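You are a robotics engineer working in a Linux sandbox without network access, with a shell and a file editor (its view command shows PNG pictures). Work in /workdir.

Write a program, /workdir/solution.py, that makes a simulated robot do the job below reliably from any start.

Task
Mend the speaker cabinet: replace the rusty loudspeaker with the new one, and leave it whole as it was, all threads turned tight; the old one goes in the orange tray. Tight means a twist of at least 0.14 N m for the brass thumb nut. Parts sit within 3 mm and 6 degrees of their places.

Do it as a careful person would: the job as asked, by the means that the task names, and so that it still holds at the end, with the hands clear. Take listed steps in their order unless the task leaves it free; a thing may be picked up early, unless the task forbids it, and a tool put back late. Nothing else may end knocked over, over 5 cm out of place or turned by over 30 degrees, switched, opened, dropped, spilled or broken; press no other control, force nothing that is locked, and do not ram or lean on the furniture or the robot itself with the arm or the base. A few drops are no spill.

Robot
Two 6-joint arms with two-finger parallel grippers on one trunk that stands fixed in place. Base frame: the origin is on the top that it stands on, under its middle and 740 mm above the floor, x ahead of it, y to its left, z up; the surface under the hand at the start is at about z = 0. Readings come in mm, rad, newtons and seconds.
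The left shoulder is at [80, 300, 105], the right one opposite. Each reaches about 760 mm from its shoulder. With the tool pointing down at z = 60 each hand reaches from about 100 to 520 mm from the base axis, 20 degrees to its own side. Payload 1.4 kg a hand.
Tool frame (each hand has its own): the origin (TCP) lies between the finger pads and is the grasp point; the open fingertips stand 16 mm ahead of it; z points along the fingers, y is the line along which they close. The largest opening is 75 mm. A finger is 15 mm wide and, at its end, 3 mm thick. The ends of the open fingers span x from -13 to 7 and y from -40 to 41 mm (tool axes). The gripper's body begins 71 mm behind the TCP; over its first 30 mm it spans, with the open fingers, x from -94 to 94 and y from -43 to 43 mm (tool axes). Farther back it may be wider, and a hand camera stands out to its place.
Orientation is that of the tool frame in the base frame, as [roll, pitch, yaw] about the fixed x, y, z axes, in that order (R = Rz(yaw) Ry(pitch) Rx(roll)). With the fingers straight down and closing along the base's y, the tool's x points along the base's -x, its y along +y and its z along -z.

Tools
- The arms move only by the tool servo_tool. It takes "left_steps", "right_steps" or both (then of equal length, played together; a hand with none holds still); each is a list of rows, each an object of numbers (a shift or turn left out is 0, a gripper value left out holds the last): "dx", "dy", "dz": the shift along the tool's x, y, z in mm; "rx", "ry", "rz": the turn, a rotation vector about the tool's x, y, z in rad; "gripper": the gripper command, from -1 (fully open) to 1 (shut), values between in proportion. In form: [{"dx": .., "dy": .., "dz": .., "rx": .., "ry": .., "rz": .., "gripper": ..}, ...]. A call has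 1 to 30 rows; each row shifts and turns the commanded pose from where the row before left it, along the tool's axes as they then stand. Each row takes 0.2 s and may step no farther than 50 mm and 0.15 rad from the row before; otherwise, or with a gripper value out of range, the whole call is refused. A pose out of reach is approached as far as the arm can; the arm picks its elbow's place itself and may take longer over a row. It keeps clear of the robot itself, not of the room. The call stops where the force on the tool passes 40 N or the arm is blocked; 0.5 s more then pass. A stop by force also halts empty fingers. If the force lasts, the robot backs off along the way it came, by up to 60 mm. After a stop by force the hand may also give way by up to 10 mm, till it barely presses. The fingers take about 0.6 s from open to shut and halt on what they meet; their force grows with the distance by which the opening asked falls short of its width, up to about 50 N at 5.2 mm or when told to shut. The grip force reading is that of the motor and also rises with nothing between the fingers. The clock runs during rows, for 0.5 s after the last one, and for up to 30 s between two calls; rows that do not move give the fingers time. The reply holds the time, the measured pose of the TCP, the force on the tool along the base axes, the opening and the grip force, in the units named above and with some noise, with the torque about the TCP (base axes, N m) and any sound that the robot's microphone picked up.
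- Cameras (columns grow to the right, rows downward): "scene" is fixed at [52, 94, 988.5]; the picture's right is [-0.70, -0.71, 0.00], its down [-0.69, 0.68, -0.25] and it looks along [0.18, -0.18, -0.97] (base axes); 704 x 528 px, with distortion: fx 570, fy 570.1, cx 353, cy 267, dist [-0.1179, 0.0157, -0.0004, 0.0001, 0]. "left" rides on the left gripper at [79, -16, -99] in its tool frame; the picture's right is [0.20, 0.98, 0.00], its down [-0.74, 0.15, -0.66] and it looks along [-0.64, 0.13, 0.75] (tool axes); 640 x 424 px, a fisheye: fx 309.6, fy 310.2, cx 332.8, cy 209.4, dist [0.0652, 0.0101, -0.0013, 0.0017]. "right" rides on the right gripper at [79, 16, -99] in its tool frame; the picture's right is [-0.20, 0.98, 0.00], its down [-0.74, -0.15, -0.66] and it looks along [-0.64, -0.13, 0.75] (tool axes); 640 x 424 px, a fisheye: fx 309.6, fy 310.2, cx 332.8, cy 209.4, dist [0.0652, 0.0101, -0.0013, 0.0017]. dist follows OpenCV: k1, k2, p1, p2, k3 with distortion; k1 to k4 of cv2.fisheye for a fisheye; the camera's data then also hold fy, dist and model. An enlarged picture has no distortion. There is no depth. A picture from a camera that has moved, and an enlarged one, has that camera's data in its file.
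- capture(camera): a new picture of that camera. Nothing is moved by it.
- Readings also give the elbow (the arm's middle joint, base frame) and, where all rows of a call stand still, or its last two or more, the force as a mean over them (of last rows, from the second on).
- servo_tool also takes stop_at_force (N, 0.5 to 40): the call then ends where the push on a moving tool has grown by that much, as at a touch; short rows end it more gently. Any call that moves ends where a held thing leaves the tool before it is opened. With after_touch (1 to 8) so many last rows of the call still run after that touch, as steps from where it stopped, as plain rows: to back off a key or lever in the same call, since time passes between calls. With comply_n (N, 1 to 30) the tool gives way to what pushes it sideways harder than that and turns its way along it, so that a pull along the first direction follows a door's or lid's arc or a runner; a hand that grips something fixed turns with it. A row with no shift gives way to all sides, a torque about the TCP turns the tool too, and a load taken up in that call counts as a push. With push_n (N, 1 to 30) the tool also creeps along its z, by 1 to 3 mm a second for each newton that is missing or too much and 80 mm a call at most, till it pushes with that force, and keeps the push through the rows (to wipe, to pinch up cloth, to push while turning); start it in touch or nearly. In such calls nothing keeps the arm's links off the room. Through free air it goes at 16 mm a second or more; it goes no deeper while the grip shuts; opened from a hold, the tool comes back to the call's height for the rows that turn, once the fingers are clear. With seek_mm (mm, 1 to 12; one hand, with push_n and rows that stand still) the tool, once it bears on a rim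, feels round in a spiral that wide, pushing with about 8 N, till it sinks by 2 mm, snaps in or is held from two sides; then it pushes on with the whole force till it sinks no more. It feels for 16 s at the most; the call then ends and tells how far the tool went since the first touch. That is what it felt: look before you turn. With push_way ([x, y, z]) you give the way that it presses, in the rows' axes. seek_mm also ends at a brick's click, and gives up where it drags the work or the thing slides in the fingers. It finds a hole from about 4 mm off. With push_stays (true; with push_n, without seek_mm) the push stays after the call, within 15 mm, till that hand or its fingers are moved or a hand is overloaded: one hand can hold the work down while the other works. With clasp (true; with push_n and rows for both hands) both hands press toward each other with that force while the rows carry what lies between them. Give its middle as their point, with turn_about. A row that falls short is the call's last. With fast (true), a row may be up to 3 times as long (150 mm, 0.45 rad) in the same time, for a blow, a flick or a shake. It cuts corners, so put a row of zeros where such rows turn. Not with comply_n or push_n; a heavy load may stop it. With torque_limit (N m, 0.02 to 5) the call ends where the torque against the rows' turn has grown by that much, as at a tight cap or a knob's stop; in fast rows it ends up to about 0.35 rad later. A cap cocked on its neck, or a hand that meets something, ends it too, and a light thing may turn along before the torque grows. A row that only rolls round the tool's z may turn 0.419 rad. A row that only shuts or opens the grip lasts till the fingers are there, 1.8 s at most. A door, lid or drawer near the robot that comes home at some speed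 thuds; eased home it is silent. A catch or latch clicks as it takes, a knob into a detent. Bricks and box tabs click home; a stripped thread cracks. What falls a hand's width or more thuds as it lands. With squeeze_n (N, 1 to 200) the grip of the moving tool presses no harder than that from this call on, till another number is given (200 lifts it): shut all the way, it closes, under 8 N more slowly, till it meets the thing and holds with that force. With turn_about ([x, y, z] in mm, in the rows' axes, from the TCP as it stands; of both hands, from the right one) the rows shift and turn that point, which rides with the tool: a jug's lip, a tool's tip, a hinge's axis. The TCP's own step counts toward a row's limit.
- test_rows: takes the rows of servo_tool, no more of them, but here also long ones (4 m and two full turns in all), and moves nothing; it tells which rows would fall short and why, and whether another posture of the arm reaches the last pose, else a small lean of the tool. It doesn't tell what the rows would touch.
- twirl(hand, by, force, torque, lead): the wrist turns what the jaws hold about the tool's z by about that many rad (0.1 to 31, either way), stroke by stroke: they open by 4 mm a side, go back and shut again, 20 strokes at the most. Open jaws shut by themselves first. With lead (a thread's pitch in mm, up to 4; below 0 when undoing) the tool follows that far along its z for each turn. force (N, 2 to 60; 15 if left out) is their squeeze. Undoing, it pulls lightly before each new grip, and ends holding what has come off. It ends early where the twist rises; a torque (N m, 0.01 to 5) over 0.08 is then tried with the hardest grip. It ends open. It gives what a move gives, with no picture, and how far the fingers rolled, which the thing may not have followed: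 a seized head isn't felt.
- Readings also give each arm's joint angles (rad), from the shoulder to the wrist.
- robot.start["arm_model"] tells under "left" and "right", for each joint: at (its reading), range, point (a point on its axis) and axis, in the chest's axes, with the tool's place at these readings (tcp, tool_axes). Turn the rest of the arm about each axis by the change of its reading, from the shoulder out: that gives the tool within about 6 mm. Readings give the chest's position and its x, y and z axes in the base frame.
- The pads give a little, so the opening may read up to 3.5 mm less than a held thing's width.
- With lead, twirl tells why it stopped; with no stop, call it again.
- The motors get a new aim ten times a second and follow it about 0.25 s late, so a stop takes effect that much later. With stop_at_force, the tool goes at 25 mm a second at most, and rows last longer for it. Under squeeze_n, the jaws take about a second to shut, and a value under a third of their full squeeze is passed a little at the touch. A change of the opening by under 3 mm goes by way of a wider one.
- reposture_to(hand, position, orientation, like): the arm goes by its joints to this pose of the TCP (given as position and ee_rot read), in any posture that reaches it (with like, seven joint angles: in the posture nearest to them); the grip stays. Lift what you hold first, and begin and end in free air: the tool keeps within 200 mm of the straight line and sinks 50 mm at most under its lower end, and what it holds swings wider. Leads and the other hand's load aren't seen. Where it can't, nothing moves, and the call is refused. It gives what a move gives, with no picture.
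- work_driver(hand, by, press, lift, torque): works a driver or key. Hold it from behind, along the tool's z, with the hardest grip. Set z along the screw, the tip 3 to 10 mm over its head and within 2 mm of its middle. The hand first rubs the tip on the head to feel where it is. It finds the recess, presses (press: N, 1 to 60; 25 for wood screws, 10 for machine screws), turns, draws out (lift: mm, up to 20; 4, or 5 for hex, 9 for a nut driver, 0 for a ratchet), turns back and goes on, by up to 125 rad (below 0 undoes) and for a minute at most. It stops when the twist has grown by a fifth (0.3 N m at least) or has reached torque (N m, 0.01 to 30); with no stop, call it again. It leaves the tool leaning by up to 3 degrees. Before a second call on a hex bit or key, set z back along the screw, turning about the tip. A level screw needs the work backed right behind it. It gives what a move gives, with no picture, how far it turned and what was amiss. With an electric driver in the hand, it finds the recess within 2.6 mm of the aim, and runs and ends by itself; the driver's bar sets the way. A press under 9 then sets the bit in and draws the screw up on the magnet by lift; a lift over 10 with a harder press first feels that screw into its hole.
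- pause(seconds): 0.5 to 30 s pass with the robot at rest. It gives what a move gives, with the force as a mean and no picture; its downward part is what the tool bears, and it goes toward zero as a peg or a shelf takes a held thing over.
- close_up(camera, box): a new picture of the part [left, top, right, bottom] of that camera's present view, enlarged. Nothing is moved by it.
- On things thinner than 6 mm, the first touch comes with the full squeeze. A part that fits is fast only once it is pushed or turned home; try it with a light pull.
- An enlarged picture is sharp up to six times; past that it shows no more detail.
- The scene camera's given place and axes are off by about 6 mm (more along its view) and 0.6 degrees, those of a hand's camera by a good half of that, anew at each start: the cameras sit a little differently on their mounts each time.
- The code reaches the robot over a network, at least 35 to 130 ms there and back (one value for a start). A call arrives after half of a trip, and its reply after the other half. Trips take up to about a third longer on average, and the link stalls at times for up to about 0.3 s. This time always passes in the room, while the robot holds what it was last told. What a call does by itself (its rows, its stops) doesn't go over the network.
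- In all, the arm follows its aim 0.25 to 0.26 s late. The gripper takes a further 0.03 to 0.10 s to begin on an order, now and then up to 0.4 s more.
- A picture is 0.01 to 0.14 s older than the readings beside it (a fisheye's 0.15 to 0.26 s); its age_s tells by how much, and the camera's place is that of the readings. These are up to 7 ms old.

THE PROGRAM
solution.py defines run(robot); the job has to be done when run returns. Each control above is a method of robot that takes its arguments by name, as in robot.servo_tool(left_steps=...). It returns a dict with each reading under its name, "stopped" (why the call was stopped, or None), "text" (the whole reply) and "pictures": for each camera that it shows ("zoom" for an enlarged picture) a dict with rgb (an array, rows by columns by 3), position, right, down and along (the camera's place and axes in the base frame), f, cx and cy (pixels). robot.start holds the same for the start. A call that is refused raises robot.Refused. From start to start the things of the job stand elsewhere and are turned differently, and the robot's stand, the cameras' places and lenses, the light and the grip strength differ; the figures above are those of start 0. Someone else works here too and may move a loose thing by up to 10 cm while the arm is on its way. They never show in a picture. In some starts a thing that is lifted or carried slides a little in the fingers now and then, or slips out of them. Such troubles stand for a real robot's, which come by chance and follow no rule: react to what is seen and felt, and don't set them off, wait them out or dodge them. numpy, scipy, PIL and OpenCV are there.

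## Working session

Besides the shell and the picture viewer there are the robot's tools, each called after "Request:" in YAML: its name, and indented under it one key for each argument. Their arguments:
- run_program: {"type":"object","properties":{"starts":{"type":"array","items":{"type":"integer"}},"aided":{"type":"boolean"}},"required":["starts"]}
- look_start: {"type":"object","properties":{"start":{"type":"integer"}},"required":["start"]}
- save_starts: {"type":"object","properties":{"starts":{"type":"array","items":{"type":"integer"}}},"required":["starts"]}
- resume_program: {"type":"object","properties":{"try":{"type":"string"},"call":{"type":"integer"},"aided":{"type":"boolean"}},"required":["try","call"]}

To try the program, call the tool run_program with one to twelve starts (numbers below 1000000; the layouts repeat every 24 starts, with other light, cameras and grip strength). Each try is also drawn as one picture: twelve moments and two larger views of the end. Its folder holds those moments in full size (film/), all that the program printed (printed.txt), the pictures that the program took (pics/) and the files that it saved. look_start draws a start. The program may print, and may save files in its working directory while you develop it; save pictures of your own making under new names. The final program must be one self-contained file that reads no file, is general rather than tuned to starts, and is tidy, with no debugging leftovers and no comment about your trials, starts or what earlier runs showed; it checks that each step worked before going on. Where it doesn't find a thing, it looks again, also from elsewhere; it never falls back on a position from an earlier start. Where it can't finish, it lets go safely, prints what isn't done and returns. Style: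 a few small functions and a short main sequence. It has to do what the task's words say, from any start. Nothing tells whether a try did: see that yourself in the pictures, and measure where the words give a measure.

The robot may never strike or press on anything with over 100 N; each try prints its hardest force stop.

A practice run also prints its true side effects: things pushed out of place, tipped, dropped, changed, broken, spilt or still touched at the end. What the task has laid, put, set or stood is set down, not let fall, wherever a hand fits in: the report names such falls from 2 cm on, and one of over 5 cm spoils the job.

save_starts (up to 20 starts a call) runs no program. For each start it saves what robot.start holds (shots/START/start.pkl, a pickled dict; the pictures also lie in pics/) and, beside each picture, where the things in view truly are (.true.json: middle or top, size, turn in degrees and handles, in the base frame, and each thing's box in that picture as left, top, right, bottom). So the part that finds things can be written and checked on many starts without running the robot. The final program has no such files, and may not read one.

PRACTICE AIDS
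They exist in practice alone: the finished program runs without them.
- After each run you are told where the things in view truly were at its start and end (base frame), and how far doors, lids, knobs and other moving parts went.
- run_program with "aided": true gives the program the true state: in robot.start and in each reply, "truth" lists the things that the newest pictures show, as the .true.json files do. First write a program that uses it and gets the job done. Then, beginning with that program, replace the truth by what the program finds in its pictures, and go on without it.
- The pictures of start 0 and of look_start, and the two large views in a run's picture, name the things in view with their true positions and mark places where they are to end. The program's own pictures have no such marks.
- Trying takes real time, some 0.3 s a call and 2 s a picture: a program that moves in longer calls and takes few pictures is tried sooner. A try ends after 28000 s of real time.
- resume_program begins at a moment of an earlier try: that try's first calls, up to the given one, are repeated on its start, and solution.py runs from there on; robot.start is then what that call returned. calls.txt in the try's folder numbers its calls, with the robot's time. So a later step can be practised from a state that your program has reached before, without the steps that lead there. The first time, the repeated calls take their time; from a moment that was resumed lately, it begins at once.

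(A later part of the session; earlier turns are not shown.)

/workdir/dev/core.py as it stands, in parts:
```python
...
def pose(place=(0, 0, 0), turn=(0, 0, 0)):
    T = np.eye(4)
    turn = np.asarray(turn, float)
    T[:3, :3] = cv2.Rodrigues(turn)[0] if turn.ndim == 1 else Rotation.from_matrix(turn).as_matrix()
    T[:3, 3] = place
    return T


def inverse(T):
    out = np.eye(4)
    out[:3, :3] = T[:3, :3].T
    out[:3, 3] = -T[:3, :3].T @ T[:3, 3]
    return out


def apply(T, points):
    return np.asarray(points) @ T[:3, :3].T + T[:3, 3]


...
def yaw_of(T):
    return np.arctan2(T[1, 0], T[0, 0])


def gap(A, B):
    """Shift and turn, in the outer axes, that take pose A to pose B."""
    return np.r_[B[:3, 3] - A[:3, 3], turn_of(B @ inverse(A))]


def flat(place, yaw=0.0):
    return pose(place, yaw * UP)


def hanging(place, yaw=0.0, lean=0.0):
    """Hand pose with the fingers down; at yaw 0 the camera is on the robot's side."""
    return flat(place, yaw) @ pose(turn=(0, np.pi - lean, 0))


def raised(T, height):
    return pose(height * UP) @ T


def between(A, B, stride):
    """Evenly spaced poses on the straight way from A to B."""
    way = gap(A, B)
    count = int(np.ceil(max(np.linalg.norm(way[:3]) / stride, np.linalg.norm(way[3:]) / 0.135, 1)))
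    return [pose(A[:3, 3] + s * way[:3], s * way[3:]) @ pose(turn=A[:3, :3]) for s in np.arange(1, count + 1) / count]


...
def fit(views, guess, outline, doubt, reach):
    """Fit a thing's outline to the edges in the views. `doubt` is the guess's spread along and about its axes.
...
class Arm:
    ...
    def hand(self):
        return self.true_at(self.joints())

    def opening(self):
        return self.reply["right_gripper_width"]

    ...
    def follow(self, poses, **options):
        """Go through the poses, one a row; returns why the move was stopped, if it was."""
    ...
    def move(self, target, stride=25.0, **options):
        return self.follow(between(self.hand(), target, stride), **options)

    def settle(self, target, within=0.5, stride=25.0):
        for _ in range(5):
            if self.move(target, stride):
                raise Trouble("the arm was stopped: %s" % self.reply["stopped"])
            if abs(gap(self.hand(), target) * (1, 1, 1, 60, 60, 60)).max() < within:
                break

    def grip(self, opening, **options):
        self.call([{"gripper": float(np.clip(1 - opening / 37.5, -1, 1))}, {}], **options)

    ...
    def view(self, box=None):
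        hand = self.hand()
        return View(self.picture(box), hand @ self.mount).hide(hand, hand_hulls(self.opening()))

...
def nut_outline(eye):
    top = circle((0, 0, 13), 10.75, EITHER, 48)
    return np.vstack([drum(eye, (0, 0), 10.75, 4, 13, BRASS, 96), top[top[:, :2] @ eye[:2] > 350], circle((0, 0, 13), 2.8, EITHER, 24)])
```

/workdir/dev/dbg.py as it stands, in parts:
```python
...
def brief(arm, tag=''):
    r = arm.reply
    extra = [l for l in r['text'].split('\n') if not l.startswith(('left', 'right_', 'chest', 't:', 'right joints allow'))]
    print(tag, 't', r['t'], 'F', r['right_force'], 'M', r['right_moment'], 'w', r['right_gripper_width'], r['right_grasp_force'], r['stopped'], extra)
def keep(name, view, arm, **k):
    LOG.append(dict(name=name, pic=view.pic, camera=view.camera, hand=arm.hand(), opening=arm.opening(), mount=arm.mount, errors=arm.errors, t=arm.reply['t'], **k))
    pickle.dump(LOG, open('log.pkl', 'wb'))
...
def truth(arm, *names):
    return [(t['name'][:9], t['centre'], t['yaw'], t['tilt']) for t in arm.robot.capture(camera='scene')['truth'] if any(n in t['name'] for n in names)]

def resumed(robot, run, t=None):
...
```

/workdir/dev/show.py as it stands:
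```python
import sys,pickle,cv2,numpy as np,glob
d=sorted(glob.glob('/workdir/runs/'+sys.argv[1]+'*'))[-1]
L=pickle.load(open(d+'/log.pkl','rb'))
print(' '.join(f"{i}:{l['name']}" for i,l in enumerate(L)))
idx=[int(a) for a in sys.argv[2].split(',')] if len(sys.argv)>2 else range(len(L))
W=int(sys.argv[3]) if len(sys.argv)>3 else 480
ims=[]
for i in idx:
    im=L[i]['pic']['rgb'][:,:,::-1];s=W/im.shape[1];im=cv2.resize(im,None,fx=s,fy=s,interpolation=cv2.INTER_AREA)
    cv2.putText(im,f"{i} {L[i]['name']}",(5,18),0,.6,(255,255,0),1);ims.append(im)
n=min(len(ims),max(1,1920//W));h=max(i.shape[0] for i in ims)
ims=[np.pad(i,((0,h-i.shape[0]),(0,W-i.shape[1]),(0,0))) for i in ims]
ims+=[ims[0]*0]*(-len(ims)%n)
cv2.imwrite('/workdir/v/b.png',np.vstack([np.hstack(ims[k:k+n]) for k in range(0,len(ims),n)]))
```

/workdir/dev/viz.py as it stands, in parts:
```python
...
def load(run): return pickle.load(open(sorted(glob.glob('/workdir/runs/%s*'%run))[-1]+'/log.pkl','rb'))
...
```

View /workdir/v/b.png

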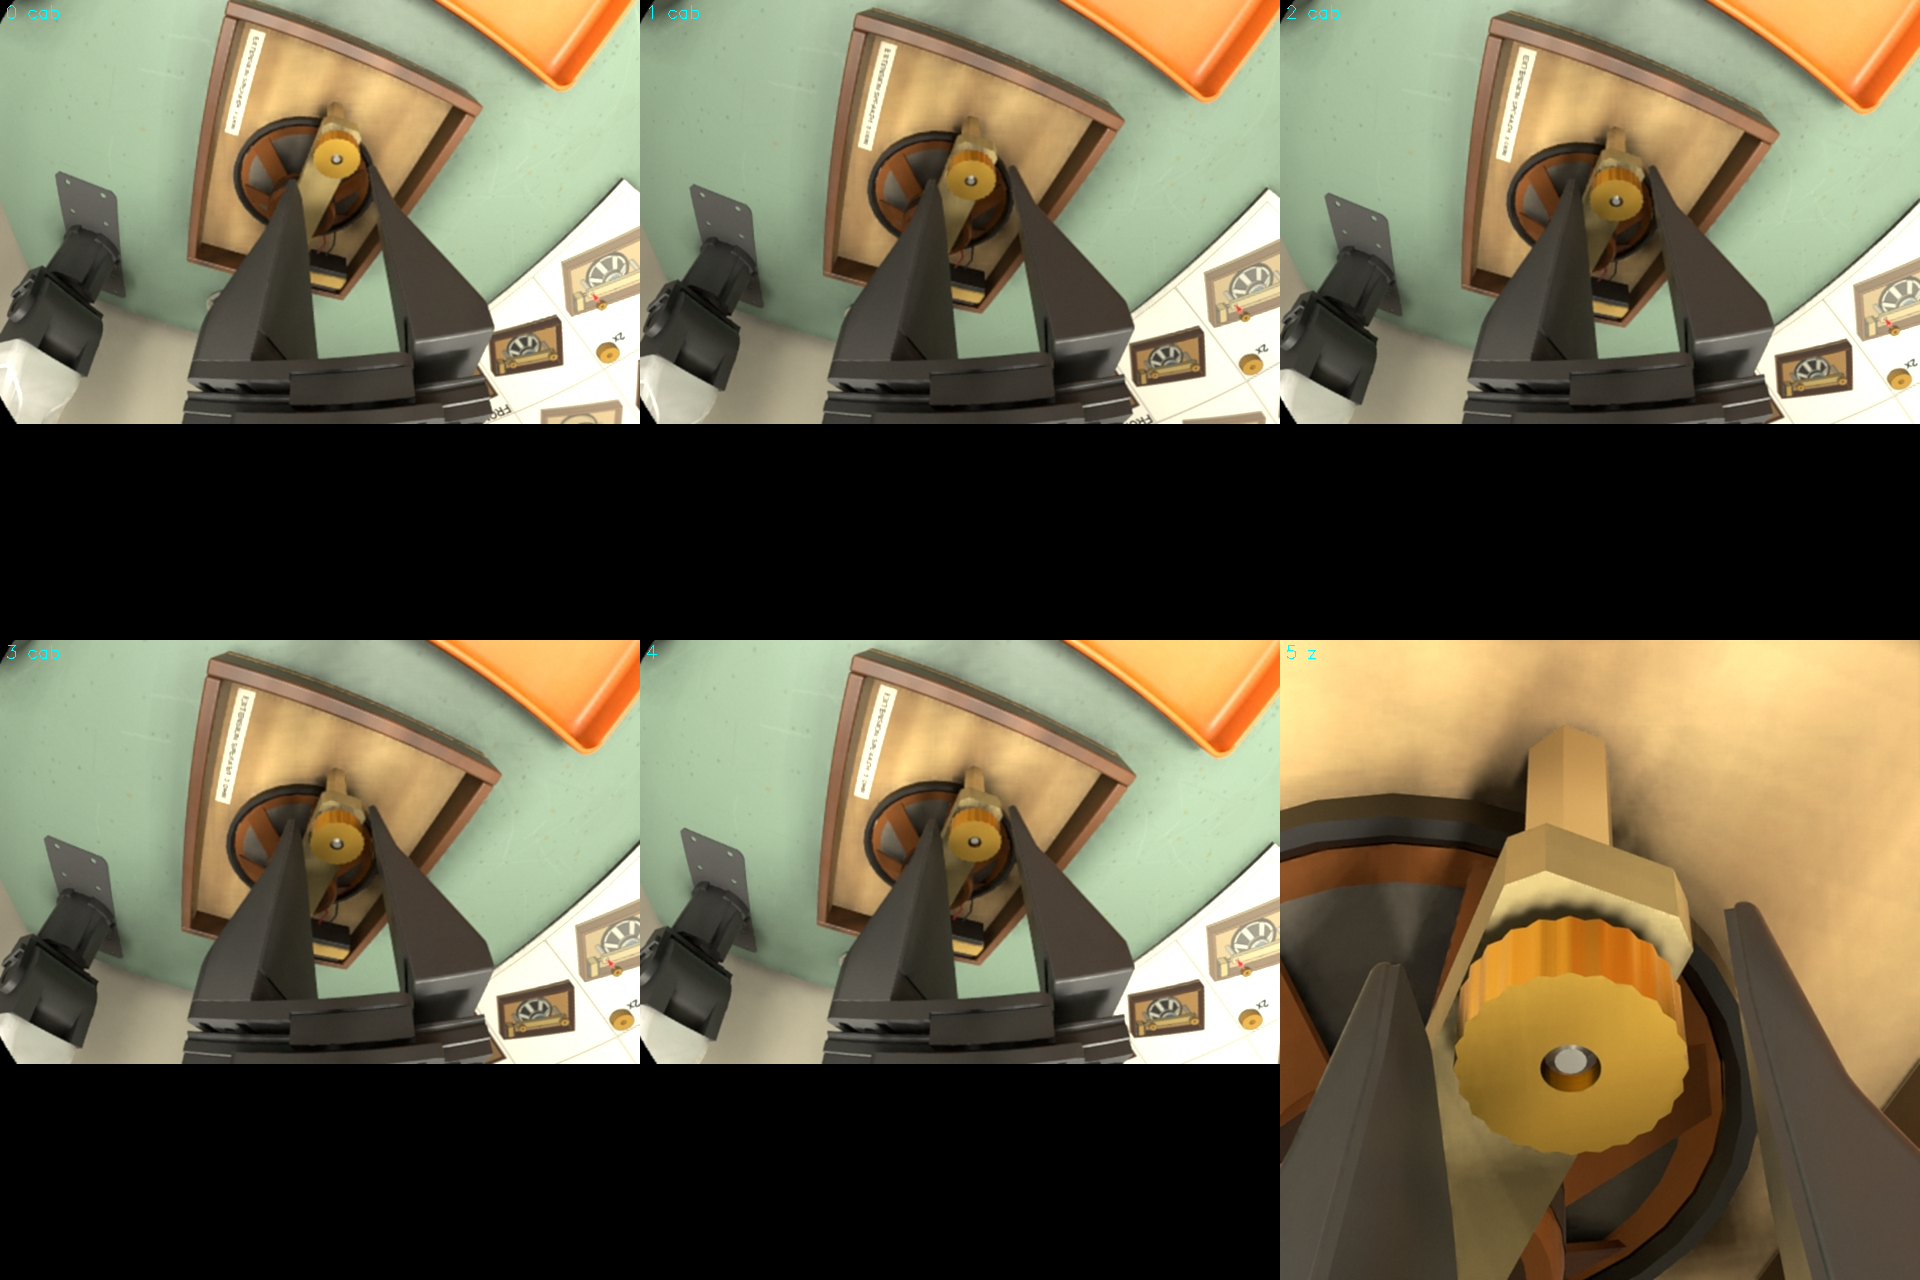

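```bash
cd /workdir/dev; python3 - <<'E'
import json,glob
for s in (3,):
    t=json.load(open(glob.glob(f'/workdir/shots/{s}/pics/*scene*.true.json')[0]))
    for x in t['things'][:7]: print(x['name'],x.get('centre',x.get('top')),x['yaw'])
E
tail -5 ../runs/008_start3/calls.txt | cut -c1-200
sed -i 's/circle((0, 0, 13), 10.75, EITHER, 48)/circle((0, 0, 13), 10.87, EITHER, 48)/; s/drum(eye, (0, 0), 10.75, 4, 13, BRASS, 96)/drum(eye, (0, 0), 10.87, 3.75, 13, BRASS, 96)/' core.py
python3 - <<'E'
import re
s=open('/workdir/dev/core.py').read()
s=s.replace('''def between(A, B, stride):
    """Evenly spaced poses on the straight way from A to B."""
    way = gap(A, B)
    count = int(np.ceil(max(np.linalg.norm(way[:3]) / stride, np.linalg.norm(way[3:]) / 0.135, 1)))''','''def between(A, B, stride):
    """Evenly spaced poses on the straight way from A to B."""
    way = gap(A, B)
    count = int(np.ceil(max(np.linalg.norm(way[:3]) / stride, np.linalg.norm(way[3:]) / 0.135, 1)))''')
open('/workdir/dev/core.py','w').write(s)
E
cat > e3.py <<'E'
BOX = [240, 90, 440, 290]
def run(robot):
    arm, cab = resumed(robot, '008')
    def held():
        v = arm.view(BOX); f, s = fit([v], arm.hand() @ pose((0, 0, 16.5), (0, np.pi, 0)), nut_outline, [3, .3, 3, .003, .05, .001], 20)
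        keep('z', v, arm); return inverse(arm.hand()) @ f, s
    def look(name='cab'):
        nonlocal cab
        v = arm.view(); f, s = fit([v], cab, cabinet_outline, [5, 5, 5, .02, .02, .03], 14); keep(name, v, arm, cab=f)
        if s > .5: cab = f
        return s
    def servo(T, n=5):
        for i in range(n):
            arm.move(cab @ T); s = look(); e = gap(arm.hand(), cab @ T)
            if np.linalg.norm(e[:3]) < .6: break
        print('  servo', i + 1, round(s, 2), e * [1, 1, 1, 57, 57, 57])
    def shot(name, box=None): keep(name, arm.view(box), arm, cab=cab)
    def flatcab(): return flat((*cab[:2, 3], 0), yaw_of(cab))
    def putdown(x, y, yaw, z, opening):
        arm.move(hanging((x, y, arm.hand()[2, 3]), yaw)); arm.move(hanging((x, y, z + 12), yaw)); arm.settle(hanging((x, y, z + 6), yaw)); brief(arm, 'above')
        for dz in (3, 0, -2, -4):
            arm.move(raised(arm.hand(), -3 if dz > -1 else -2), 2); print('   z', arm.hand()[2, 3] - z, arm.reply['right_force'])
        arm.move(raised(arm.hand(), 1))
        arm.grip(opening); shot('down'); shot('downz', BOX); arm.move(raised(arm.hand(), 40)); shot('up'); arm.move(raised(arm.hand(), 50)); shot('up2')
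    G, s = held(); print('held', G[:3, 3], s)
    look(); arm.move(raised(arm.hand(), 110 - arm.hand()[2, 3]))
    p = apply(flatcab(), (-50, -115, 0)); putdown(p[0], p[1], 0.5, G[2, 3], 32)
    print(truth(arm, 'nut', 'cab'))
    # second nut
    bearing = np.arctan2(*(apply(cab, (60, 0, 0))[:2] - arm.pivots[0, :2])[::-1]) - yaw_of(cab)
    at = lambda z, a: hanging((60, 0, z), bearing + a)
    arm.move(cab @ at(105, -1.4)); servo(at(95, -1.4)); servo(at(75.5, -1.4))
    z = 75.5
    for k in range(17):
        t0 = arm.reply['t']
        arm.grip(0, squeeze_n=30); w = arm.opening()
        step = 0.135 if k < 1 else 0.28
        n = int(2.8 / step)
        z0 = (inverse(cab) @ arm.hand())[2, 3]
        arm.follow([cab @ at(z0 + (i + 1) / n * 2.5, -1.4 + 2.8 * (i + 1) / n) for i in range(n)], fast=k > 0)
        F, M = arm.reply['right_force'], arm.reply['right_moment']; s = look(); h = (inverse(cab) @ arm.hand())[:3, 3]
        G, s2 = held(); nut = (inverse(cab) @ arm.hand() @ G)[:3, 3]
        print(k, 'w', w, 'F', F, 'M', M, 'hand', h, 'nut', nut, 'G', G[:3, 3], round(s, 2), round(s2, 2), cab[:2, 3], np.degrees(yaw_of(cab)).round(1), arm.reply['stopped'])
        if nut[2] > 66.8 or k == 16: break
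        arm.grip(32); z = nut[2] + 17.5
        arm.follow([cab @ at(z, 1.4 - 2.8 * (i + 1) / 8) for i in range(8)], fast=True); look()
        e = gap(arm.hand(), cab @ at(z, -1.4))[:3]
        if np.linalg.norm(e) > 1: arm.move(cab @ at(z, -1.4))
        print('    back', e, arm.reply['t'] - t0)
    arm.move(raised(arm.hand(), 20), 5); brief(arm, 'lifted'); G, s = held(); print('held', G[:3, 3], s); look()
    arm.move(raised(arm.hand(), 110 - arm.hand()[2, 3]))
    p = apply(flatcab(), (10, -115, 0)); putdown(p[0], p[1], 0.5, G[2, 3], 32)
    print(truth(arm, 'nut', 'cab'))
    arm.move(cab @ hanging((0, 0, 120), np.pi)); look(); shot('barz', [170, 40, 490, 360])
E
./mk core.py dbg.py e3.py
```

```text
speaker cabinet [246.0, -111.0, 36.0] -86.0
new loudspeaker [250.0, -330.0, 19.0] 177.0
clamp bar [246.0, -111.0, 53.0] -86.0
brass thumb nut [242.0, -51.0, 64.0] -86.0
brass thumb nut [250.0, -171.0, 64.0] -86.0
rusty loudspeaker [246.0, -111.0, 30.0] -86.0
orange tray [285.0, 97.0, 4.0] -90.0
118 245.4 s servo_tool
119 248.5 s servo_tool
120 248.6 s capture
121 248.8 s close_up
122 249.0 s capture
```

Request:
resume_program:
  try: "runs/008_start3"
  call: 122
  aided: true

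```text
start 3: the program ran to its end; ended at 447 s after 198 calls; force stops 0; side effects: none; picture: runs/010_start3/film.png
truly, at the start (base frame, mm): speaker cabinet middle [246.0, -111.0, 36.0], turned -86.0 degrees; new loudspeaker middle [250.0, -330.0, 19.0], turned 177.0 degrees; clamp bar middle [246.0, -111.0, 53.0], turned -86.0 degrees; brass thumb nut middle [242.0, -51.0, 64.0], turned -86.0 degrees; brass thumb nut middle [250.0, -171.0, 64.0], turned -86.0 degrees; rusty loudspeaker middle [246.0, -111.0, 30.0], turned -86.0 degrees; orange tray top [285.0, 97.0, 4.0], turned -90.0 degrees; purple coil middle [412.0, 300.0, 36.0], turned -80.0 degrees; fuse plug middle [348.0, 300.0, 23.0], turned -90.0 degrees; green coil middle [476.0, 300.0, 36.0], turned -65.0 degrees; black fluted knob middle [412.0, 230.0, 30.0], turned -90.0 degrees; voltage plug middle [348.0, 230.0, 23.0], turned -90.0 degrees; yellow coil middle [476.0, 230.0, 36.0], turned -110.0 degrees; coil block middle [350.0, 265.0, 10.0], turned -90.0 degrees; dial bulb middle [284.0, 300.0, 27.0], turned -90.0 degrees; dial bulb middle [284.0, 230.0, 27.0], turned -90.0 degrees
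truly, at the end (base frame, mm): speaker cabinet middle [247.0, -111.0, 36.0], turned -87.0 degrees; new loudspeaker middle [250.0, -330.0, 19.0], turned 177.0 degrees; clamp bar middle [247.0, -111.0, 54.0], turned -87.0 degrees; brass thumb nut middle [128.0, -68.0, 7.0], turned -20.0 degrees; brass thumb nut middle [132.0, -130.0, 7.0], turned 22.0 degrees; rusty loudspeaker middle [247.0, -111.0, 30.0], turned -87.0 degrees; orange tray top [285.0, 97.0, 4.0], turned -90.0 degrees; purple coil middle [412.0, 300.0, 36.0], turned -80.0 degrees; fuse plug middle [348.0, 300.0, 23.0], turned -90.0 degrees; green coil middle [476.0, 300.0, 36.0], turned -65.0 degrees; black fluted knob middle [412.0, 230.0, 30.0], turned -90.0 degrees; voltage plug middle [348.0, 230.0, 23.0], turned -90.0 degrees; yellow coil middle [476.0, 230.0, 36.0], turned -110.0 degrees; coil block middle [350.0, 265.0, 10.0], turned -90.0 degrees; dial bulb middle [284.0, 300.0, 27.0], turned -90.0 degrees; dial bulb middle [284.0, 230.0, 27.0], turned -90.0 degrees
F [0.4, -0.5, -3.0] M [-0.06, -0.06, -0.07] hand [60.24  0.12 79.19] nut [60.47 -0.02 61.46] G [ 0.34  0.09 17.73] 0.86 0.84 [ 246.59 -111.07] -86.4 None
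    back [ 0.84  0.42 -0.25] 7.800000000000011
8 w 20.8 F [4.1, 0.6, -2.5] M [-0.01, 0.1, -0.06] hand [60.28  0.05 79.8 ] nut [60.25 -0.33 61.55] G [-0.03  0.08 18.25] 0.86 0.77 [ 247.04 -110.82] -86.7 None
    back [-0.78 -0.25 -1.69] 9.100000000000023
9 w 20.5 F [4.0, 2.8, -5.1] M [-0.04, -0.04, -0.12] hand [60.28  0.02 79.93] nut [60.15 -0.28 61.83] G [-0.    0.07 18.1 ] 0.87 0.77 [ 246.23 -111.42] -86.0 None
    back [ 0.85  0.59 -0.79] 9.0
10 w 20.8 F [0.7, -0.4, 0.5] M [-0.03, -0.1, -0.01] hand [59.88 -0.2  80.13] nut [59.98 -0.2  61.95] G [ 0.34  0.02 18.18] 0.87 0.82 [ 246.72 -111.61] -86.2 None
    back [ 0.03  0.25 -2.41] 8.899999999999977
11 w 20.8 F [3.2, 1.1, 1.3] M [-0.03, 0.08, -0.05] hand [60.19 -0.09 79.83] nut [59.99 -0.2  62.17] G [-0.17 -0.03 17.66] 0.86 0.87 [ 246.77 -110.7 ] -86.1 None
    back [ 1.42  0.16 -1.41] 8.899999999999977
12 w 20.5 F [2.6, 1.8, -3.4] M [0.01, -0.19, -0.08] hand [60.33  0.01 79.74] nut [59.71 -0.32 62.43] G [-0.65 -0.01 17.3 ] 0.85 0.82 [ 246.95 -111.11] -86.1 None
    back [-0.17 -0.7  -1.47] 9.0
13 w 20.8 F [2.5, 1.1, 1.3] M [0.02, 0.0, -0.03] hand [61.1   0.45 81.86] nut [60.02  0.12 64.31] G [-1.14 -0.04 17.54] 0.87 0.82 [ 247.29 -111.37] -86.5 None
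    back [ 0.98 -0.45 -0.54] 8.900000000000034
14 w 20.8 F [2.4, 2.1, 0.1] M [0.02, 0.03, -0.05] hand [60.26  0.16 83.57] nut [59.74 -0.1  64.18] G [-0.33 -0.07 19.4 ] 0.87 0.69 [ 247.21 -111.5 ] -85.9 None
    back [-0.6   0.81 -0.39] 8.899999999999977
15 w 20.5 F [2.1, 2.4, 0.7] M [-0.04, 0.04, -0.05] hand [59.9   0.59 84.18] nut [59.57  0.44 65.28] G [-0.21 -0.07 18.9 ] 0.86 0.8 [ 247.54 -112.01] -86.2 None
    back [-1.    0.74  0.02] 9.900000000000034
16 w 20.8 F [2.6, 1.5, 0.7] M [-0.04, 0.0, -0.04] hand [59.98  0.32 85.63] nut [59.65  0.27 65.73] G [-0.18 -0.09 19.9 ] 0.86 0.86 [ 247.24 -111.47] -86.0 None
lifted t 429.4 F [-0.6, -0.1, -3.2] M [0.03, -0.01, -0.02] w 20.8 30.5 None []
held [-0.7  -0.09 20.42] 0.7783663880591299
above t 435.9 F [0.3, 0.1, 1.1] M [-0.01, 0.03, 0.0] w 20.8 30.9 None []
   z 3.32817651585907 [-0.8, -1.0, 0.6]
   z -0.020854335047079786 [-0.3, 0.5, 1.1]
   z -1.1317057008718159 [-0.5, 1.1, 5.8]
   z -1.4345817210856175 [2.4, 2.5, 12.4]
[('speaker c', [247.0, -111.0, 36.0], -87.0, 0), ('brass thu', [128.0, -68.0, 7.0], -20.0, 0), ('brass thu', [132.0, -130.0, 7.0], 22.0, 0)]
```

```bash
cd /workdir; cut -c1-220 runs/010_start3/printed.txt | head -26; python3 dev/show.py 010 2,3,4,5,-5,-4,-3,-2,-1 480 | cut -c1-100
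```

```text
held [-0.2  -0.13 17.42] 0.7856311998869243
above t 257.8 F [0.6, 2.0, -0.5] M [-0.04, -0.01, 0.07] w 20.5 30.5 None []
   z 3.5796463916744408 [1.1, 0.9, -0.2]
   z 0.7889335200111987 [-0.3, 0.0, -0.2]
   z -0.8204040118218288 [0.5, -0.3, 5.8]
   z -1.1414358701299463 [1.8, 2.8, 10.4]
[('speaker c', [247.0, -110.0, 36.0], -87.0, 0), ('brass thu', [128.0, -68.0, 7.0], -20.0, 0), ('brass thu', [250.0, -170.0, 64.0], -87.0, 0)]
  servo 5 0.89 [-0.14 -0.38 -0.07 -0.01 -0.02  0.08]
  servo 5 0.88 [-0.56  0.11  0.13  0.13  0.05 -0.07]
0 w 20.5 F [2.1, 0.0, -2.4] M [-0.02, -0.07, -0.02] hand [59.65 -0.1  76.13] nut [60.26 -0.05 58.72] G [ 0.76  0.07 17.4 ] 0.86 0.76 [ 246.97 -110.73] -86.7 None
    back [ 0.71 -0.24 -1.  ] 11.300000000000011
1 w 20.8 F [3.2, 1.4, -1.7] M [0.05, 0.11, -0.04] hand [60.97  0.33 76.89] nut [60.29 -0.15 59.2 ] G [-0.63  0.11 17.7 ] 0.86 0.78 [ 247.26 -110.9 ] -86.4 None
    back [-1.3  -0.06 -0.86] 8.800000000000011
2 w 20.8 F [2.5, 0.3, -4.4] M [0.05, -0.2, -0.07] hand [60.57  0.13 77.  ] nut [60.36 -0.13 59.59] G [-0.25  0.09 17.4 ] 0.85 0.85 [ 246.58 -110.86] -86.5 None
    back [ 0.83  0.26 -1.41] 8.800000000000011
3 w 20.5 F [2.0, 1.2, -2.2] M [-0.02, -0.14, -0.02] hand [60.31  0.18 77.52] nut [60.36 -0.08 59.91] G [ 0.02  0.1  17.6 ] 0.86 0.87 [ 246.43 -110.47] -86.3 None
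    back [-0.49 -1.29 -0.13] 8.899999999999977
4 w 20.8 F [2.4, 1.3, -5.9] M [0.0, -0.27, -0.05] hand [60.65  0.23 78.14] nut [60.32 -0.11 60.17] G [-0.39  0.08 17.97] 0.85 0.79 [ 246.76 -111.  ] -86.4 None
    back [ 0.57 -0.38 -1.75] 8.699999999999989
5 w 20.8 F [2.5, 0.5, -3.3] M [0.14, -0.23, -0.06] hand [60.95  0.33 78.56] nut [60.31 -0.23 60.7 ] G [-0.74  0.13 17.87] 0.86 0.75 [ 246.84 -111.15] -86.4 None
    back [-0.8  -0.92 -1.3 ] 8.900000000000034
6 w 20.5 F [3.9, 1.5, -2.1] M [-0.04, 0.15, -0.04] hand [60.41  0.08 78.44] nut [60.58 -0.03 61.16] G [ 0.36  0.09 17.28] 0.87 0.87 [ 247.15 -111.16] -86.8 None
    back [-0.18  0.89 -1.06] 8.899999999999977
7 w 20.8 F [0.4, -0.5, -3.0] M [-0.06, -0.06, -0.07] hand [60.24  0.12 79.19] nut [60.47 -0.02 61.46] G [ 0.34  0.09 17.73] 0.86 0.84 [ 246.59 -111.07] -86.4 None
    back [ 0.84  0.42 -0.25] 7.800000000000011
8 w 20.8 F [4.1, 0.6, -2.5] M [-0.01, 0.1, -0.06] hand [60.28  0.05 79.8 ] nut [60.25 -0.33 61.55] G [-0.03  0.08 18.25] 0.86 0.77 [ 247.04 -110.82] -86.7 None
0:z 1:cab 2:down 3:downz 4:up 5:up2 6:cab 7:cab 8:cab 9:cab 10:cab 11:cab 12:cab 13:cab 14:cab 15:ca
```

View /workdir/v/b.png

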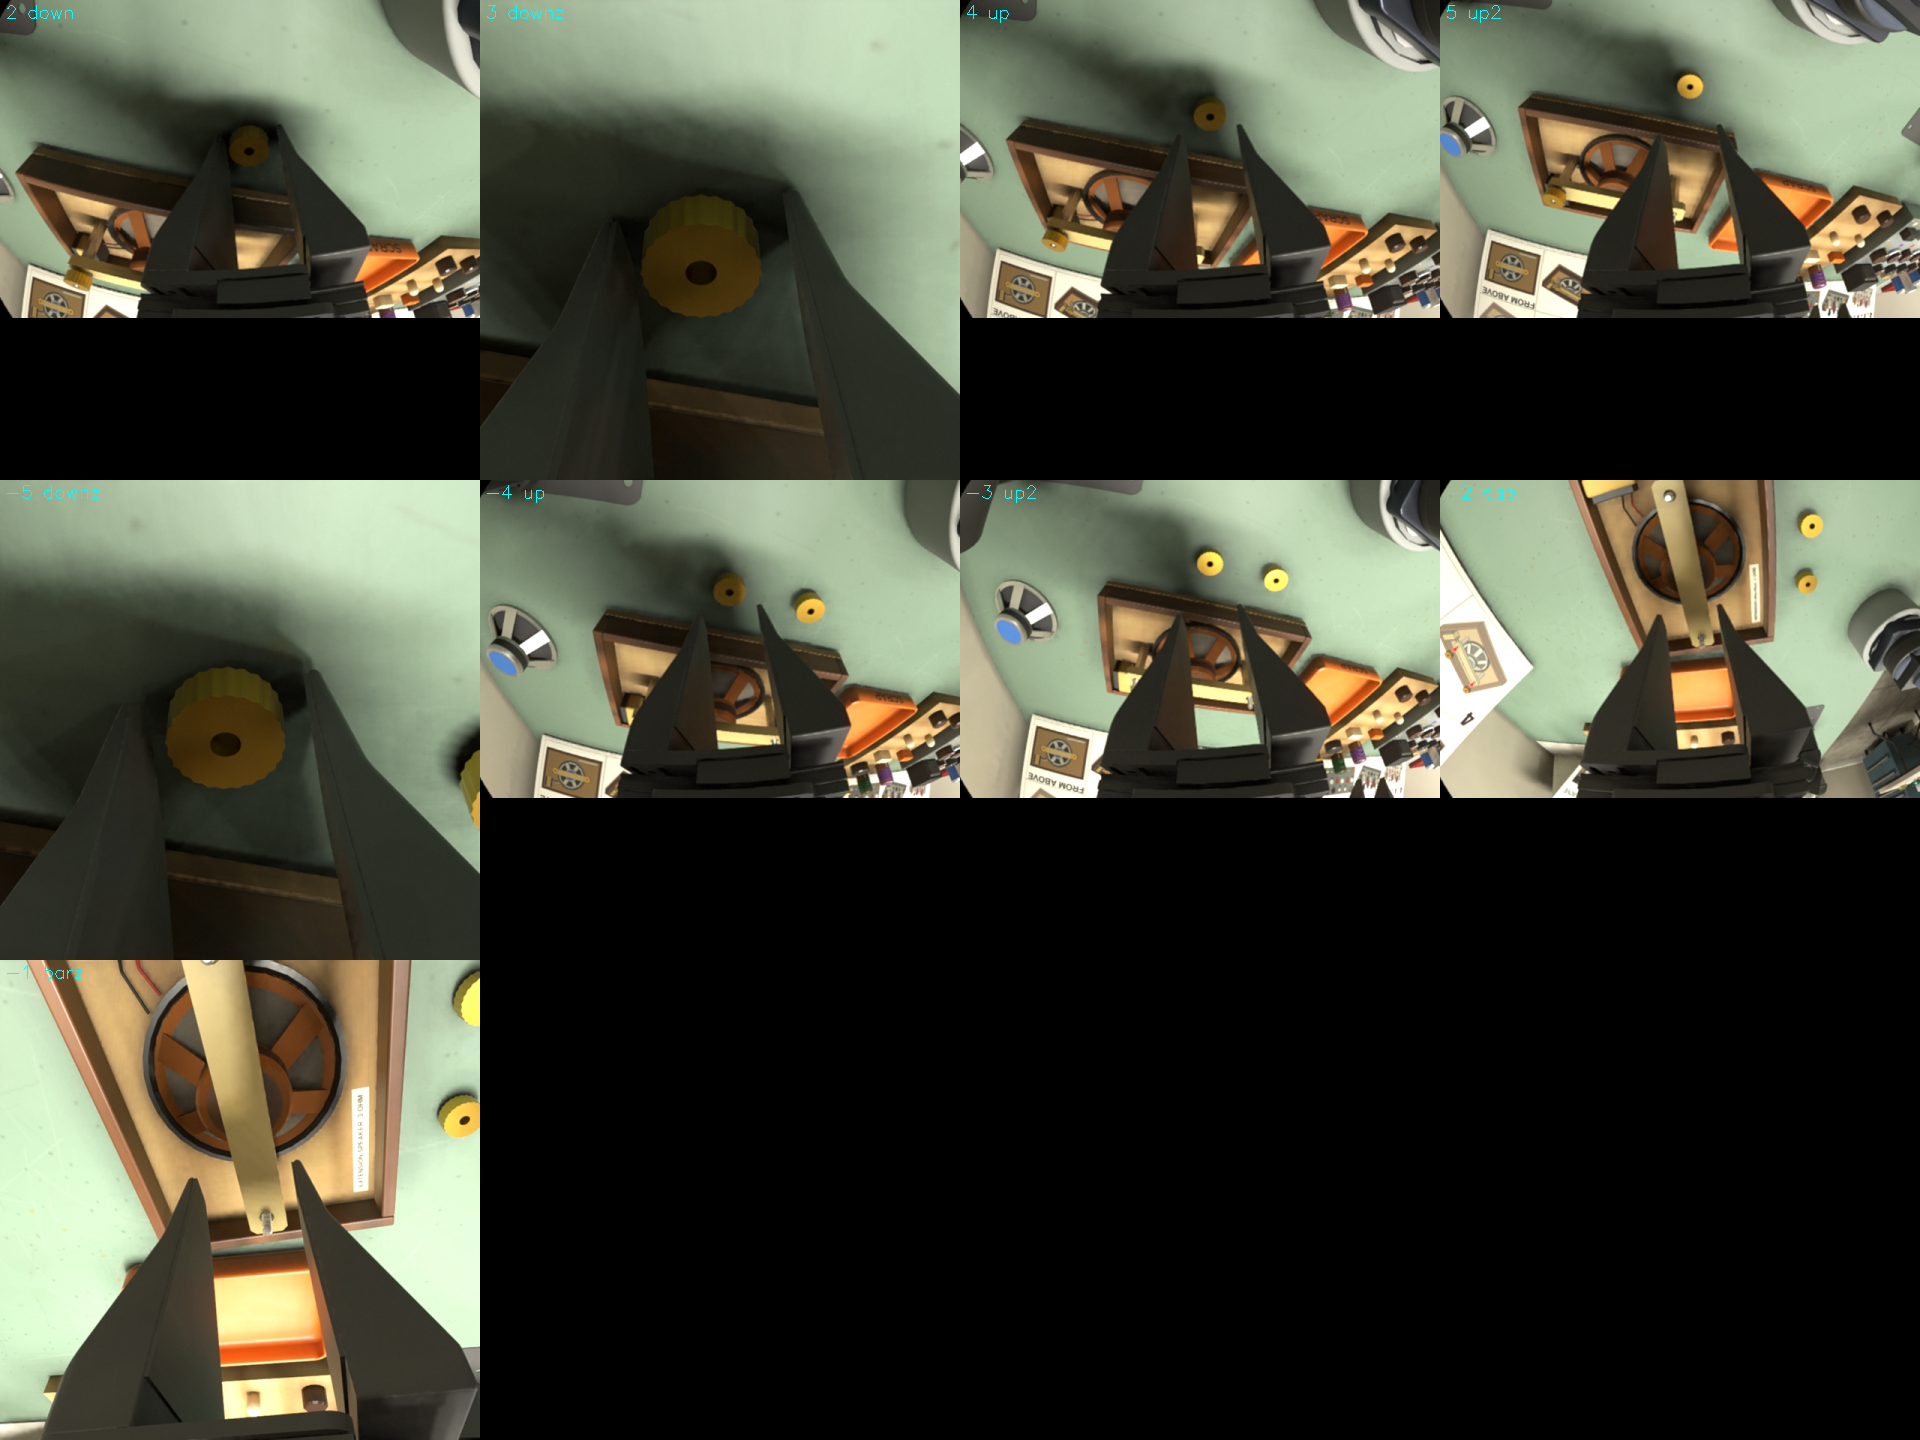

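```bash
cd /workdir/dev; cat >> dbg.py <<'E'

class Dev:
    def __init__(self, robot, run):
        self.arm, self.cab = resumed(robot, run)
    def look(self, name='cab'):
        v = self.arm.view(); f, s = fit([v], self.cab, cabinet_outline, [5, 5, 5, .02, .02, .03], 14); keep(name, v, self.arm, cab=f)
        if s > .5: self.cab = f
        return s
    def servo(self, T, n=5):
        for i in range(n):
            self.arm.move(self.cab @ T); s = self.look(); e = gap(self.arm.hand(), self.cab @ T)
            if np.linalg.norm(e[:3]) < .6: break
        print('  servo', i + 1, round(s, 2), e * [1, 1, 1, 57, 57, 57])
    def shot(self, name, box=None): keep(name, self.arm.view(box), self.arm, cab=self.cab)
    def putdown(self, x, y, yaw, z, opening):
        arm = self.arm
        arm.move(hanging((x, y, arm.hand()[2, 3]), yaw)); arm.move(hanging((x, y, z + 12), yaw)); arm.settle(hanging((x, y, z + 6), yaw)); brief(arm, 'above'); self.shot('above')
        for dz in (3, 0, -2, -4):
            arm.move(raised(arm.hand(), -3 if dz > -1 else -2), 2); print('   z', arm.hand()[2, 3] - z, arm.reply['right_force'])
        arm.move(raised(arm.hand(), 1))
        arm.grip(opening); self.shot('down'); arm.move(raised(arm.hand(), 40)); self.shot('up'); arm.move(raised(arm.hand(), 40)); self.shot('up2')
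E
cat > e4.py <<'E'
def run(robot):
    d = Dev(robot, '010'); arm = d.arm
    BIG = [160, 20, 500, 360]
    d.servo(hanging((0, 0, 85), np.pi), 2); d.shot('barz', BIG); d.servo(hanging((0, 0, 66.5), np.pi), 3)
    arm.grip(0, squeeze_n=40); brief(arm, 'bar'); d.look('bargrip'); d.shot('bargripz', BIG)
    for k in range(3):
        arm.move(raised(arm.hand(), 6), 3); d.look('barup'); print(arm.reply['right_force'], (inverse(d.cab) @ arm.hand())[:3, 3])
    d.shot('barupz', BIG); d.shot('barupz1', [240, 20, 400, 180]); d.shot('barupz2', [260, 200, 420, 360])
    arm.move(raised(arm.hand(), 10)); d.look('barup')
    d.putdown(370, -150, np.pi / 2, 17.5, 40)
    print(truth(arm, 'bar', 'cab'))
    arm.grip(70)
    arm.move(d.cab @ hanging((0, 0, 100), np.pi / 2)); d.look('rusty'); d.shot('rustyz', [220, 40, 440, 260])
    d.servo(hanging((0, 0, 75), np.pi / 2), 2); d.shot('rustyz', [200, 40, 460, 300])
    d.servo(hanging((0, 0, 50), np.pi / 2), 2)
    arm.grip(0, squeeze_n=40); brief(arm, 'rusty'); d.look('rgrip'); d.shot('rgripz', [190, 40, 470, 320])
    arm.move(raised(arm.hand(), 12), 3); d.look('rup'); print(arm.reply['right_force'])
    arm.move(raised(arm.hand(), 58)); d.look('rup'); d.shot('rupz', [190, 40, 470, 320])
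    d.putdown(280, 95, 0.8, 43, 70)
    print(truth(arm, 'rusty', 'cab', 'tray'))
    arm.move(d.cab @ hanging((0, 0, 120), np.pi / 2)); d.look('empty'); d.shot('emptyz', [220, 40, 440, 260])
    arm.move(hanging((250, -330, 120), 0)); d.shot('new'); arm.move(hanging((250, -330, 70), 0)); d.shot('new'); d.shot('newz', [200, 20, 460, 280])
E
./mk core.py dbg.py e4.py
```

```text
(no output)
```

Request:
resume_program:
  try: "runs/010_start3"
  call: 198
  aided: true

```text
start 3: the program crashed; ended at 338 s after 29 calls; force stops 2, the hardest at 53 N; side effects: ls speaker worn is still touched; ls bar is still touched; picture: runs/011_start3/film.png
truly, at the start (base frame, mm): speaker cabinet middle [246.0, -111.0, 36.0], turned -86.0 degrees; new loudspeaker middle [250.0, -330.0, 19.0], turned 177.0 degrees; clamp bar middle [246.0, -111.0, 53.0], turned -86.0 degrees; brass thumb nut middle [242.0, -51.0, 64.0], turned -86.0 degrees; brass thumb nut middle [250.0, -171.0, 64.0], turned -86.0 degrees; rusty loudspeaker middle [246.0, -111.0, 30.0], turned -86.0 degrees; orange tray top [285.0, 97.0, 4.0], turned -90.0 degrees; purple coil middle [412.0, 300.0, 36.0], turned -80.0 degrees; fuse plug middle [348.0, 300.0, 23.0], turned -90.0 degrees; green coil middle [476.0, 300.0, 36.0], turned -65.0 degrees; black fluted knob middle [412.0, 230.0, 30.0], turned -90.0 degrees; voltage plug middle [348.0, 230.0, 23.0], turned -90.0 degrees; yellow coil middle [476.0, 230.0, 36.0], turned -110.0 degrees; coil block middle [350.0, 265.0, 10.0], turned -90.0 degrees; dial bulb middle [284.0, 300.0, 27.0], turned -90.0 degrees; dial bulb middle [284.0, 230.0, 27.0], turned -90.0 degrees
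truly, at the end (base frame, mm): speaker cabinet middle [368.0, -147.0, 36.0], turned -90.0 degrees; new loudspeaker middle [250.0, -330.0, 19.0], turned 177.0 degrees; clamp bar middle [367.0, -148.0, 54.0], turned -90.0 degrees; brass thumb nut middle [128.0, -68.0, 7.0], turned -20.0 degrees; brass thumb nut middle [368.0, -207.0, 66.0], turned -173.0 degrees; rusty loudspeaker middle [368.0, -147.0, 30.0], turned -90.0 degrees; orange tray top [285.0, 97.0, 4.0], turned -90.0 degrees; purple coil middle [412.0, 300.0, 36.0], turned -80.0 degrees; fuse plug middle [348.0, 300.0, 23.0], turned -90.0 degrees; green coil middle [476.0, 300.0, 36.0], turned -65.0 degrees; black fluted knob middle [412.0, 230.0, 30.0], turned -90.0 degrees; voltage plug middle [348.0, 230.0, 23.0], turned -90.0 degrees; yellow coil middle [476.0, 230.0, 36.0], turned -110.0 degrees; coil block middle [350.0, 265.0, 10.0], turned -90.0 degrees; dial bulb middle [284.0, 300.0, 27.0], turned -90.0 degrees; dial bulb middle [284.0, 230.0, 27.0], turned -90.0 degrees
  servo 2 0.89 [-0.7   0.23  0.96  0.1  -0.04  0.18]
  servo 3 0.86 [ 1.13 -0.05  1.29  0.08  0.06 -0.19]
bar t 327.9 F [-0.1, 0.2, 0.3] M [0.01, -0.05, -0.01] w 19.2 35.4 None []
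[-3.0, -3.4, -7.3] [-1.32 -0.05 68.5 ]
[-0.3, -2.3, -7.9] [-0.82  0.02 72.37]
[-0.7, -0.4, -15.5] [ 0.17 -0.11 75.76]
Traceback (most recent call last):
  File "solution.py", line 449, in run
    d.putdown(370, -150, np.pi / 2, 17.5, 40)
    ~~~~~~~~~^^^^^^^^^^^^^^^^^^^^^^^^^^^^^^^^
  File "solution.py", line 435, in putdown
    arm.move(hanging((x, y, arm.hand()[2, 3]), yaw)); arm.move(hanging((x, y, z + 12), yaw)); arm.settle(hanging((x, y, z + 6), yaw)); brief(arm, 'above'); self.shot('above')
                                                                                              ~~~~~~~~~~^^^^^^^^^^^^^^^^^^^^^^^^^^^^^
  File "solution.py", line 330, in settle
    raise Trouble("the arm was stopped: %s" % self.reply["stopped"])
<run_path>.Trouble: the arm was stopped: stopped in row 2 (right hand): the force on the tool passed its limit at 53 N (the readings are from after the stop); the commanded pose is now the measured one
```

```bash
cd /workdir; tail -2 runs/010_start3/calls.txt; grep -n "^198 " runs/010_start3/calls.txt
```

```text
319 447.1 s capture
320 447.3 s close_up
198:198 316.7 s servo_tool
```

Request:
resume_program:
  try: "runs/010_start3"
  call: 320
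  aided: true

```text
start 3: the program crashed; ended at 488 s after 63 calls; force stops 0; side effects: ls speaker worn is still touched; picture: runs/012_start3/film.png
truly, at the start (base frame, mm): speaker cabinet middle [246.0, -111.0, 36.0], turned -86.0 degrees; new loudspeaker middle [250.0, -330.0, 19.0], turned 177.0 degrees; clamp bar middle [246.0, -111.0, 53.0], turned -86.0 degrees; brass thumb nut middle [242.0, -51.0, 64.0], turned -86.0 degrees; brass thumb nut middle [250.0, -171.0, 64.0], turned -86.0 degrees; rusty loudspeaker middle [246.0, -111.0, 30.0], turned -86.0 degrees; orange tray top [285.0, 97.0, 4.0], turned -90.0 degrees; purple coil middle [412.0, 300.0, 36.0], turned -80.0 degrees; fuse plug middle [348.0, 300.0, 23.0], turned -90.0 degrees; green coil middle [476.0, 300.0, 36.0], turned -65.0 degrees; black fluted knob middle [412.0, 230.0, 30.0], turned -90.0 degrees; voltage plug middle [348.0, 230.0, 23.0], turned -90.0 degrees; yellow coil middle [476.0, 230.0, 36.0], turned -110.0 degrees; coil block middle [350.0, 265.0, 10.0], turned -90.0 degrees; dial bulb middle [284.0, 300.0, 27.0], turned -90.0 degrees; dial bulb middle [284.0, 230.0, 27.0], turned -90.0 degrees
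truly, at the end (base frame, mm): speaker cabinet middle [247.0, -111.0, 36.0], turned -87.0 degrees; new loudspeaker middle [250.0, -330.0, 19.0], turned 177.0 degrees; clamp bar middle [369.0, -154.0, 5.0], turned -90.0 degrees; brass thumb nut middle [128.0, -68.0, 7.0], turned -20.0 degrees; brass thumb nut middle [132.0, -130.0, 7.0], turned 22.0 degrees; rusty loudspeaker middle [250.0, -108.0, 97.0], turned -87.0 degrees; orange tray top [285.0, 97.0, 4.0], turned -90.0 degrees; purple coil middle [412.0, 300.0, 36.0], turned -80.0 degrees; fuse plug middle [348.0, 300.0, 23.0], turned -90.0 degrees; green coil middle [476.0, 300.0, 36.0], turned -65.0 degrees; black fluted knob middle [412.0, 230.0, 30.0], turned -90.0 degrees; voltage plug middle [348.0, 230.0, 23.0], turned -90.0 degrees; yellow coil middle [476.0, 230.0, 36.0], turned -110.0 degrees; coil block middle [350.0, 265.0, 10.0], turned -90.0 degrees; dial bulb middle [284.0, 300.0, 27.0], turned -90.0 degrees; dial bulb middle [284.0, 230.0, 27.0], turned -90.0 degrees
  servo 2 0.89 [ 0.05  0.61  1.38  0.17 -0.38 -0.1 ]
  servo 3 0.87 [-0.93 -1.9   0.63 -0.04 -0.15 -0.08]
bar t 455.3 F [-1.0, -0.6, 1.4] M [0.01, 0.0, 0.01] w 19.2 35.3 None []
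[1.1, 0.7, -3.0] [-1.83  0.86 70.1 ]
[-1.6, -0.2, -2.5] [-2.26  0.85 76.79]
[0.8, -0.3, -2.3] [-2.22  0.76 82.56]
above t 464.5 F [0.9, -0.1, 1.2] M [0.0, 0.02, -0.01] w 19.2 35.4 None []
   z 2.1293881277560587 [-1.8, -0.9, 1.4]
   z 0.5931412570221788 [-0.5, 0.1, 3.2]
   z 0.6980675668114991 [3.2, 1.4, 10.0]
   z 0.29920314596751396 [2.1, 2.8, 14.9]
[('speaker c', [247.0, -111.0, 36.0], -87.0, 0), ('clamp bar', [369.0, -154.0, 5.0], -90.0, 0)]
  servo 2 0.9 [ 1.12  0.21  0.7   0.15 -0.12  0.09]
  servo 2 0.89 [ 0.16 -0.01  0.47 -0.22  0.08  0.08]
rusty t 484.0 F [-0.7, 0.1, 0.0] M [-0.07, 0.03, -0.01] w 43.2 35.4 None []
[0.5, -0.9, -4.5]
Traceback (most recent call last):
  File "solution.py", line 458, in run
    d.putdown(280, 95, 0.8, 43, 70)
    ~~~~~~~~~^^^^^^^^^^^^^^^^^^^^^^
  File "solution.py", line 435, in putdown
    arm.move(hanging((x, y, arm.hand()[2, 3]), yaw)); arm.move(hanging((x, y, z + 12), yaw)); arm.settle(hanging((x, y, z + 6), yaw)); brief(arm, 'above'); self.shot('above')
    ~~~~~~~~^^^^^^^^^^^^^^^^^^^^^^^^^^^^^^^^^^^^^^^^
  File "solution.py", line 325, in move
    return self.follow(between(self.hand(), target, stride), **options)
           ~~~~~~~~~~~^^^^^^^^^^^^^^^^^^^^^^^^^^^^^^^^^^^^^^^^^^^^^^^^^
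  File "solution.py", line 315, in follow
    raise Trouble("a pose is out of reach")
<run_path>.Trouble: a pose is out of reach
```

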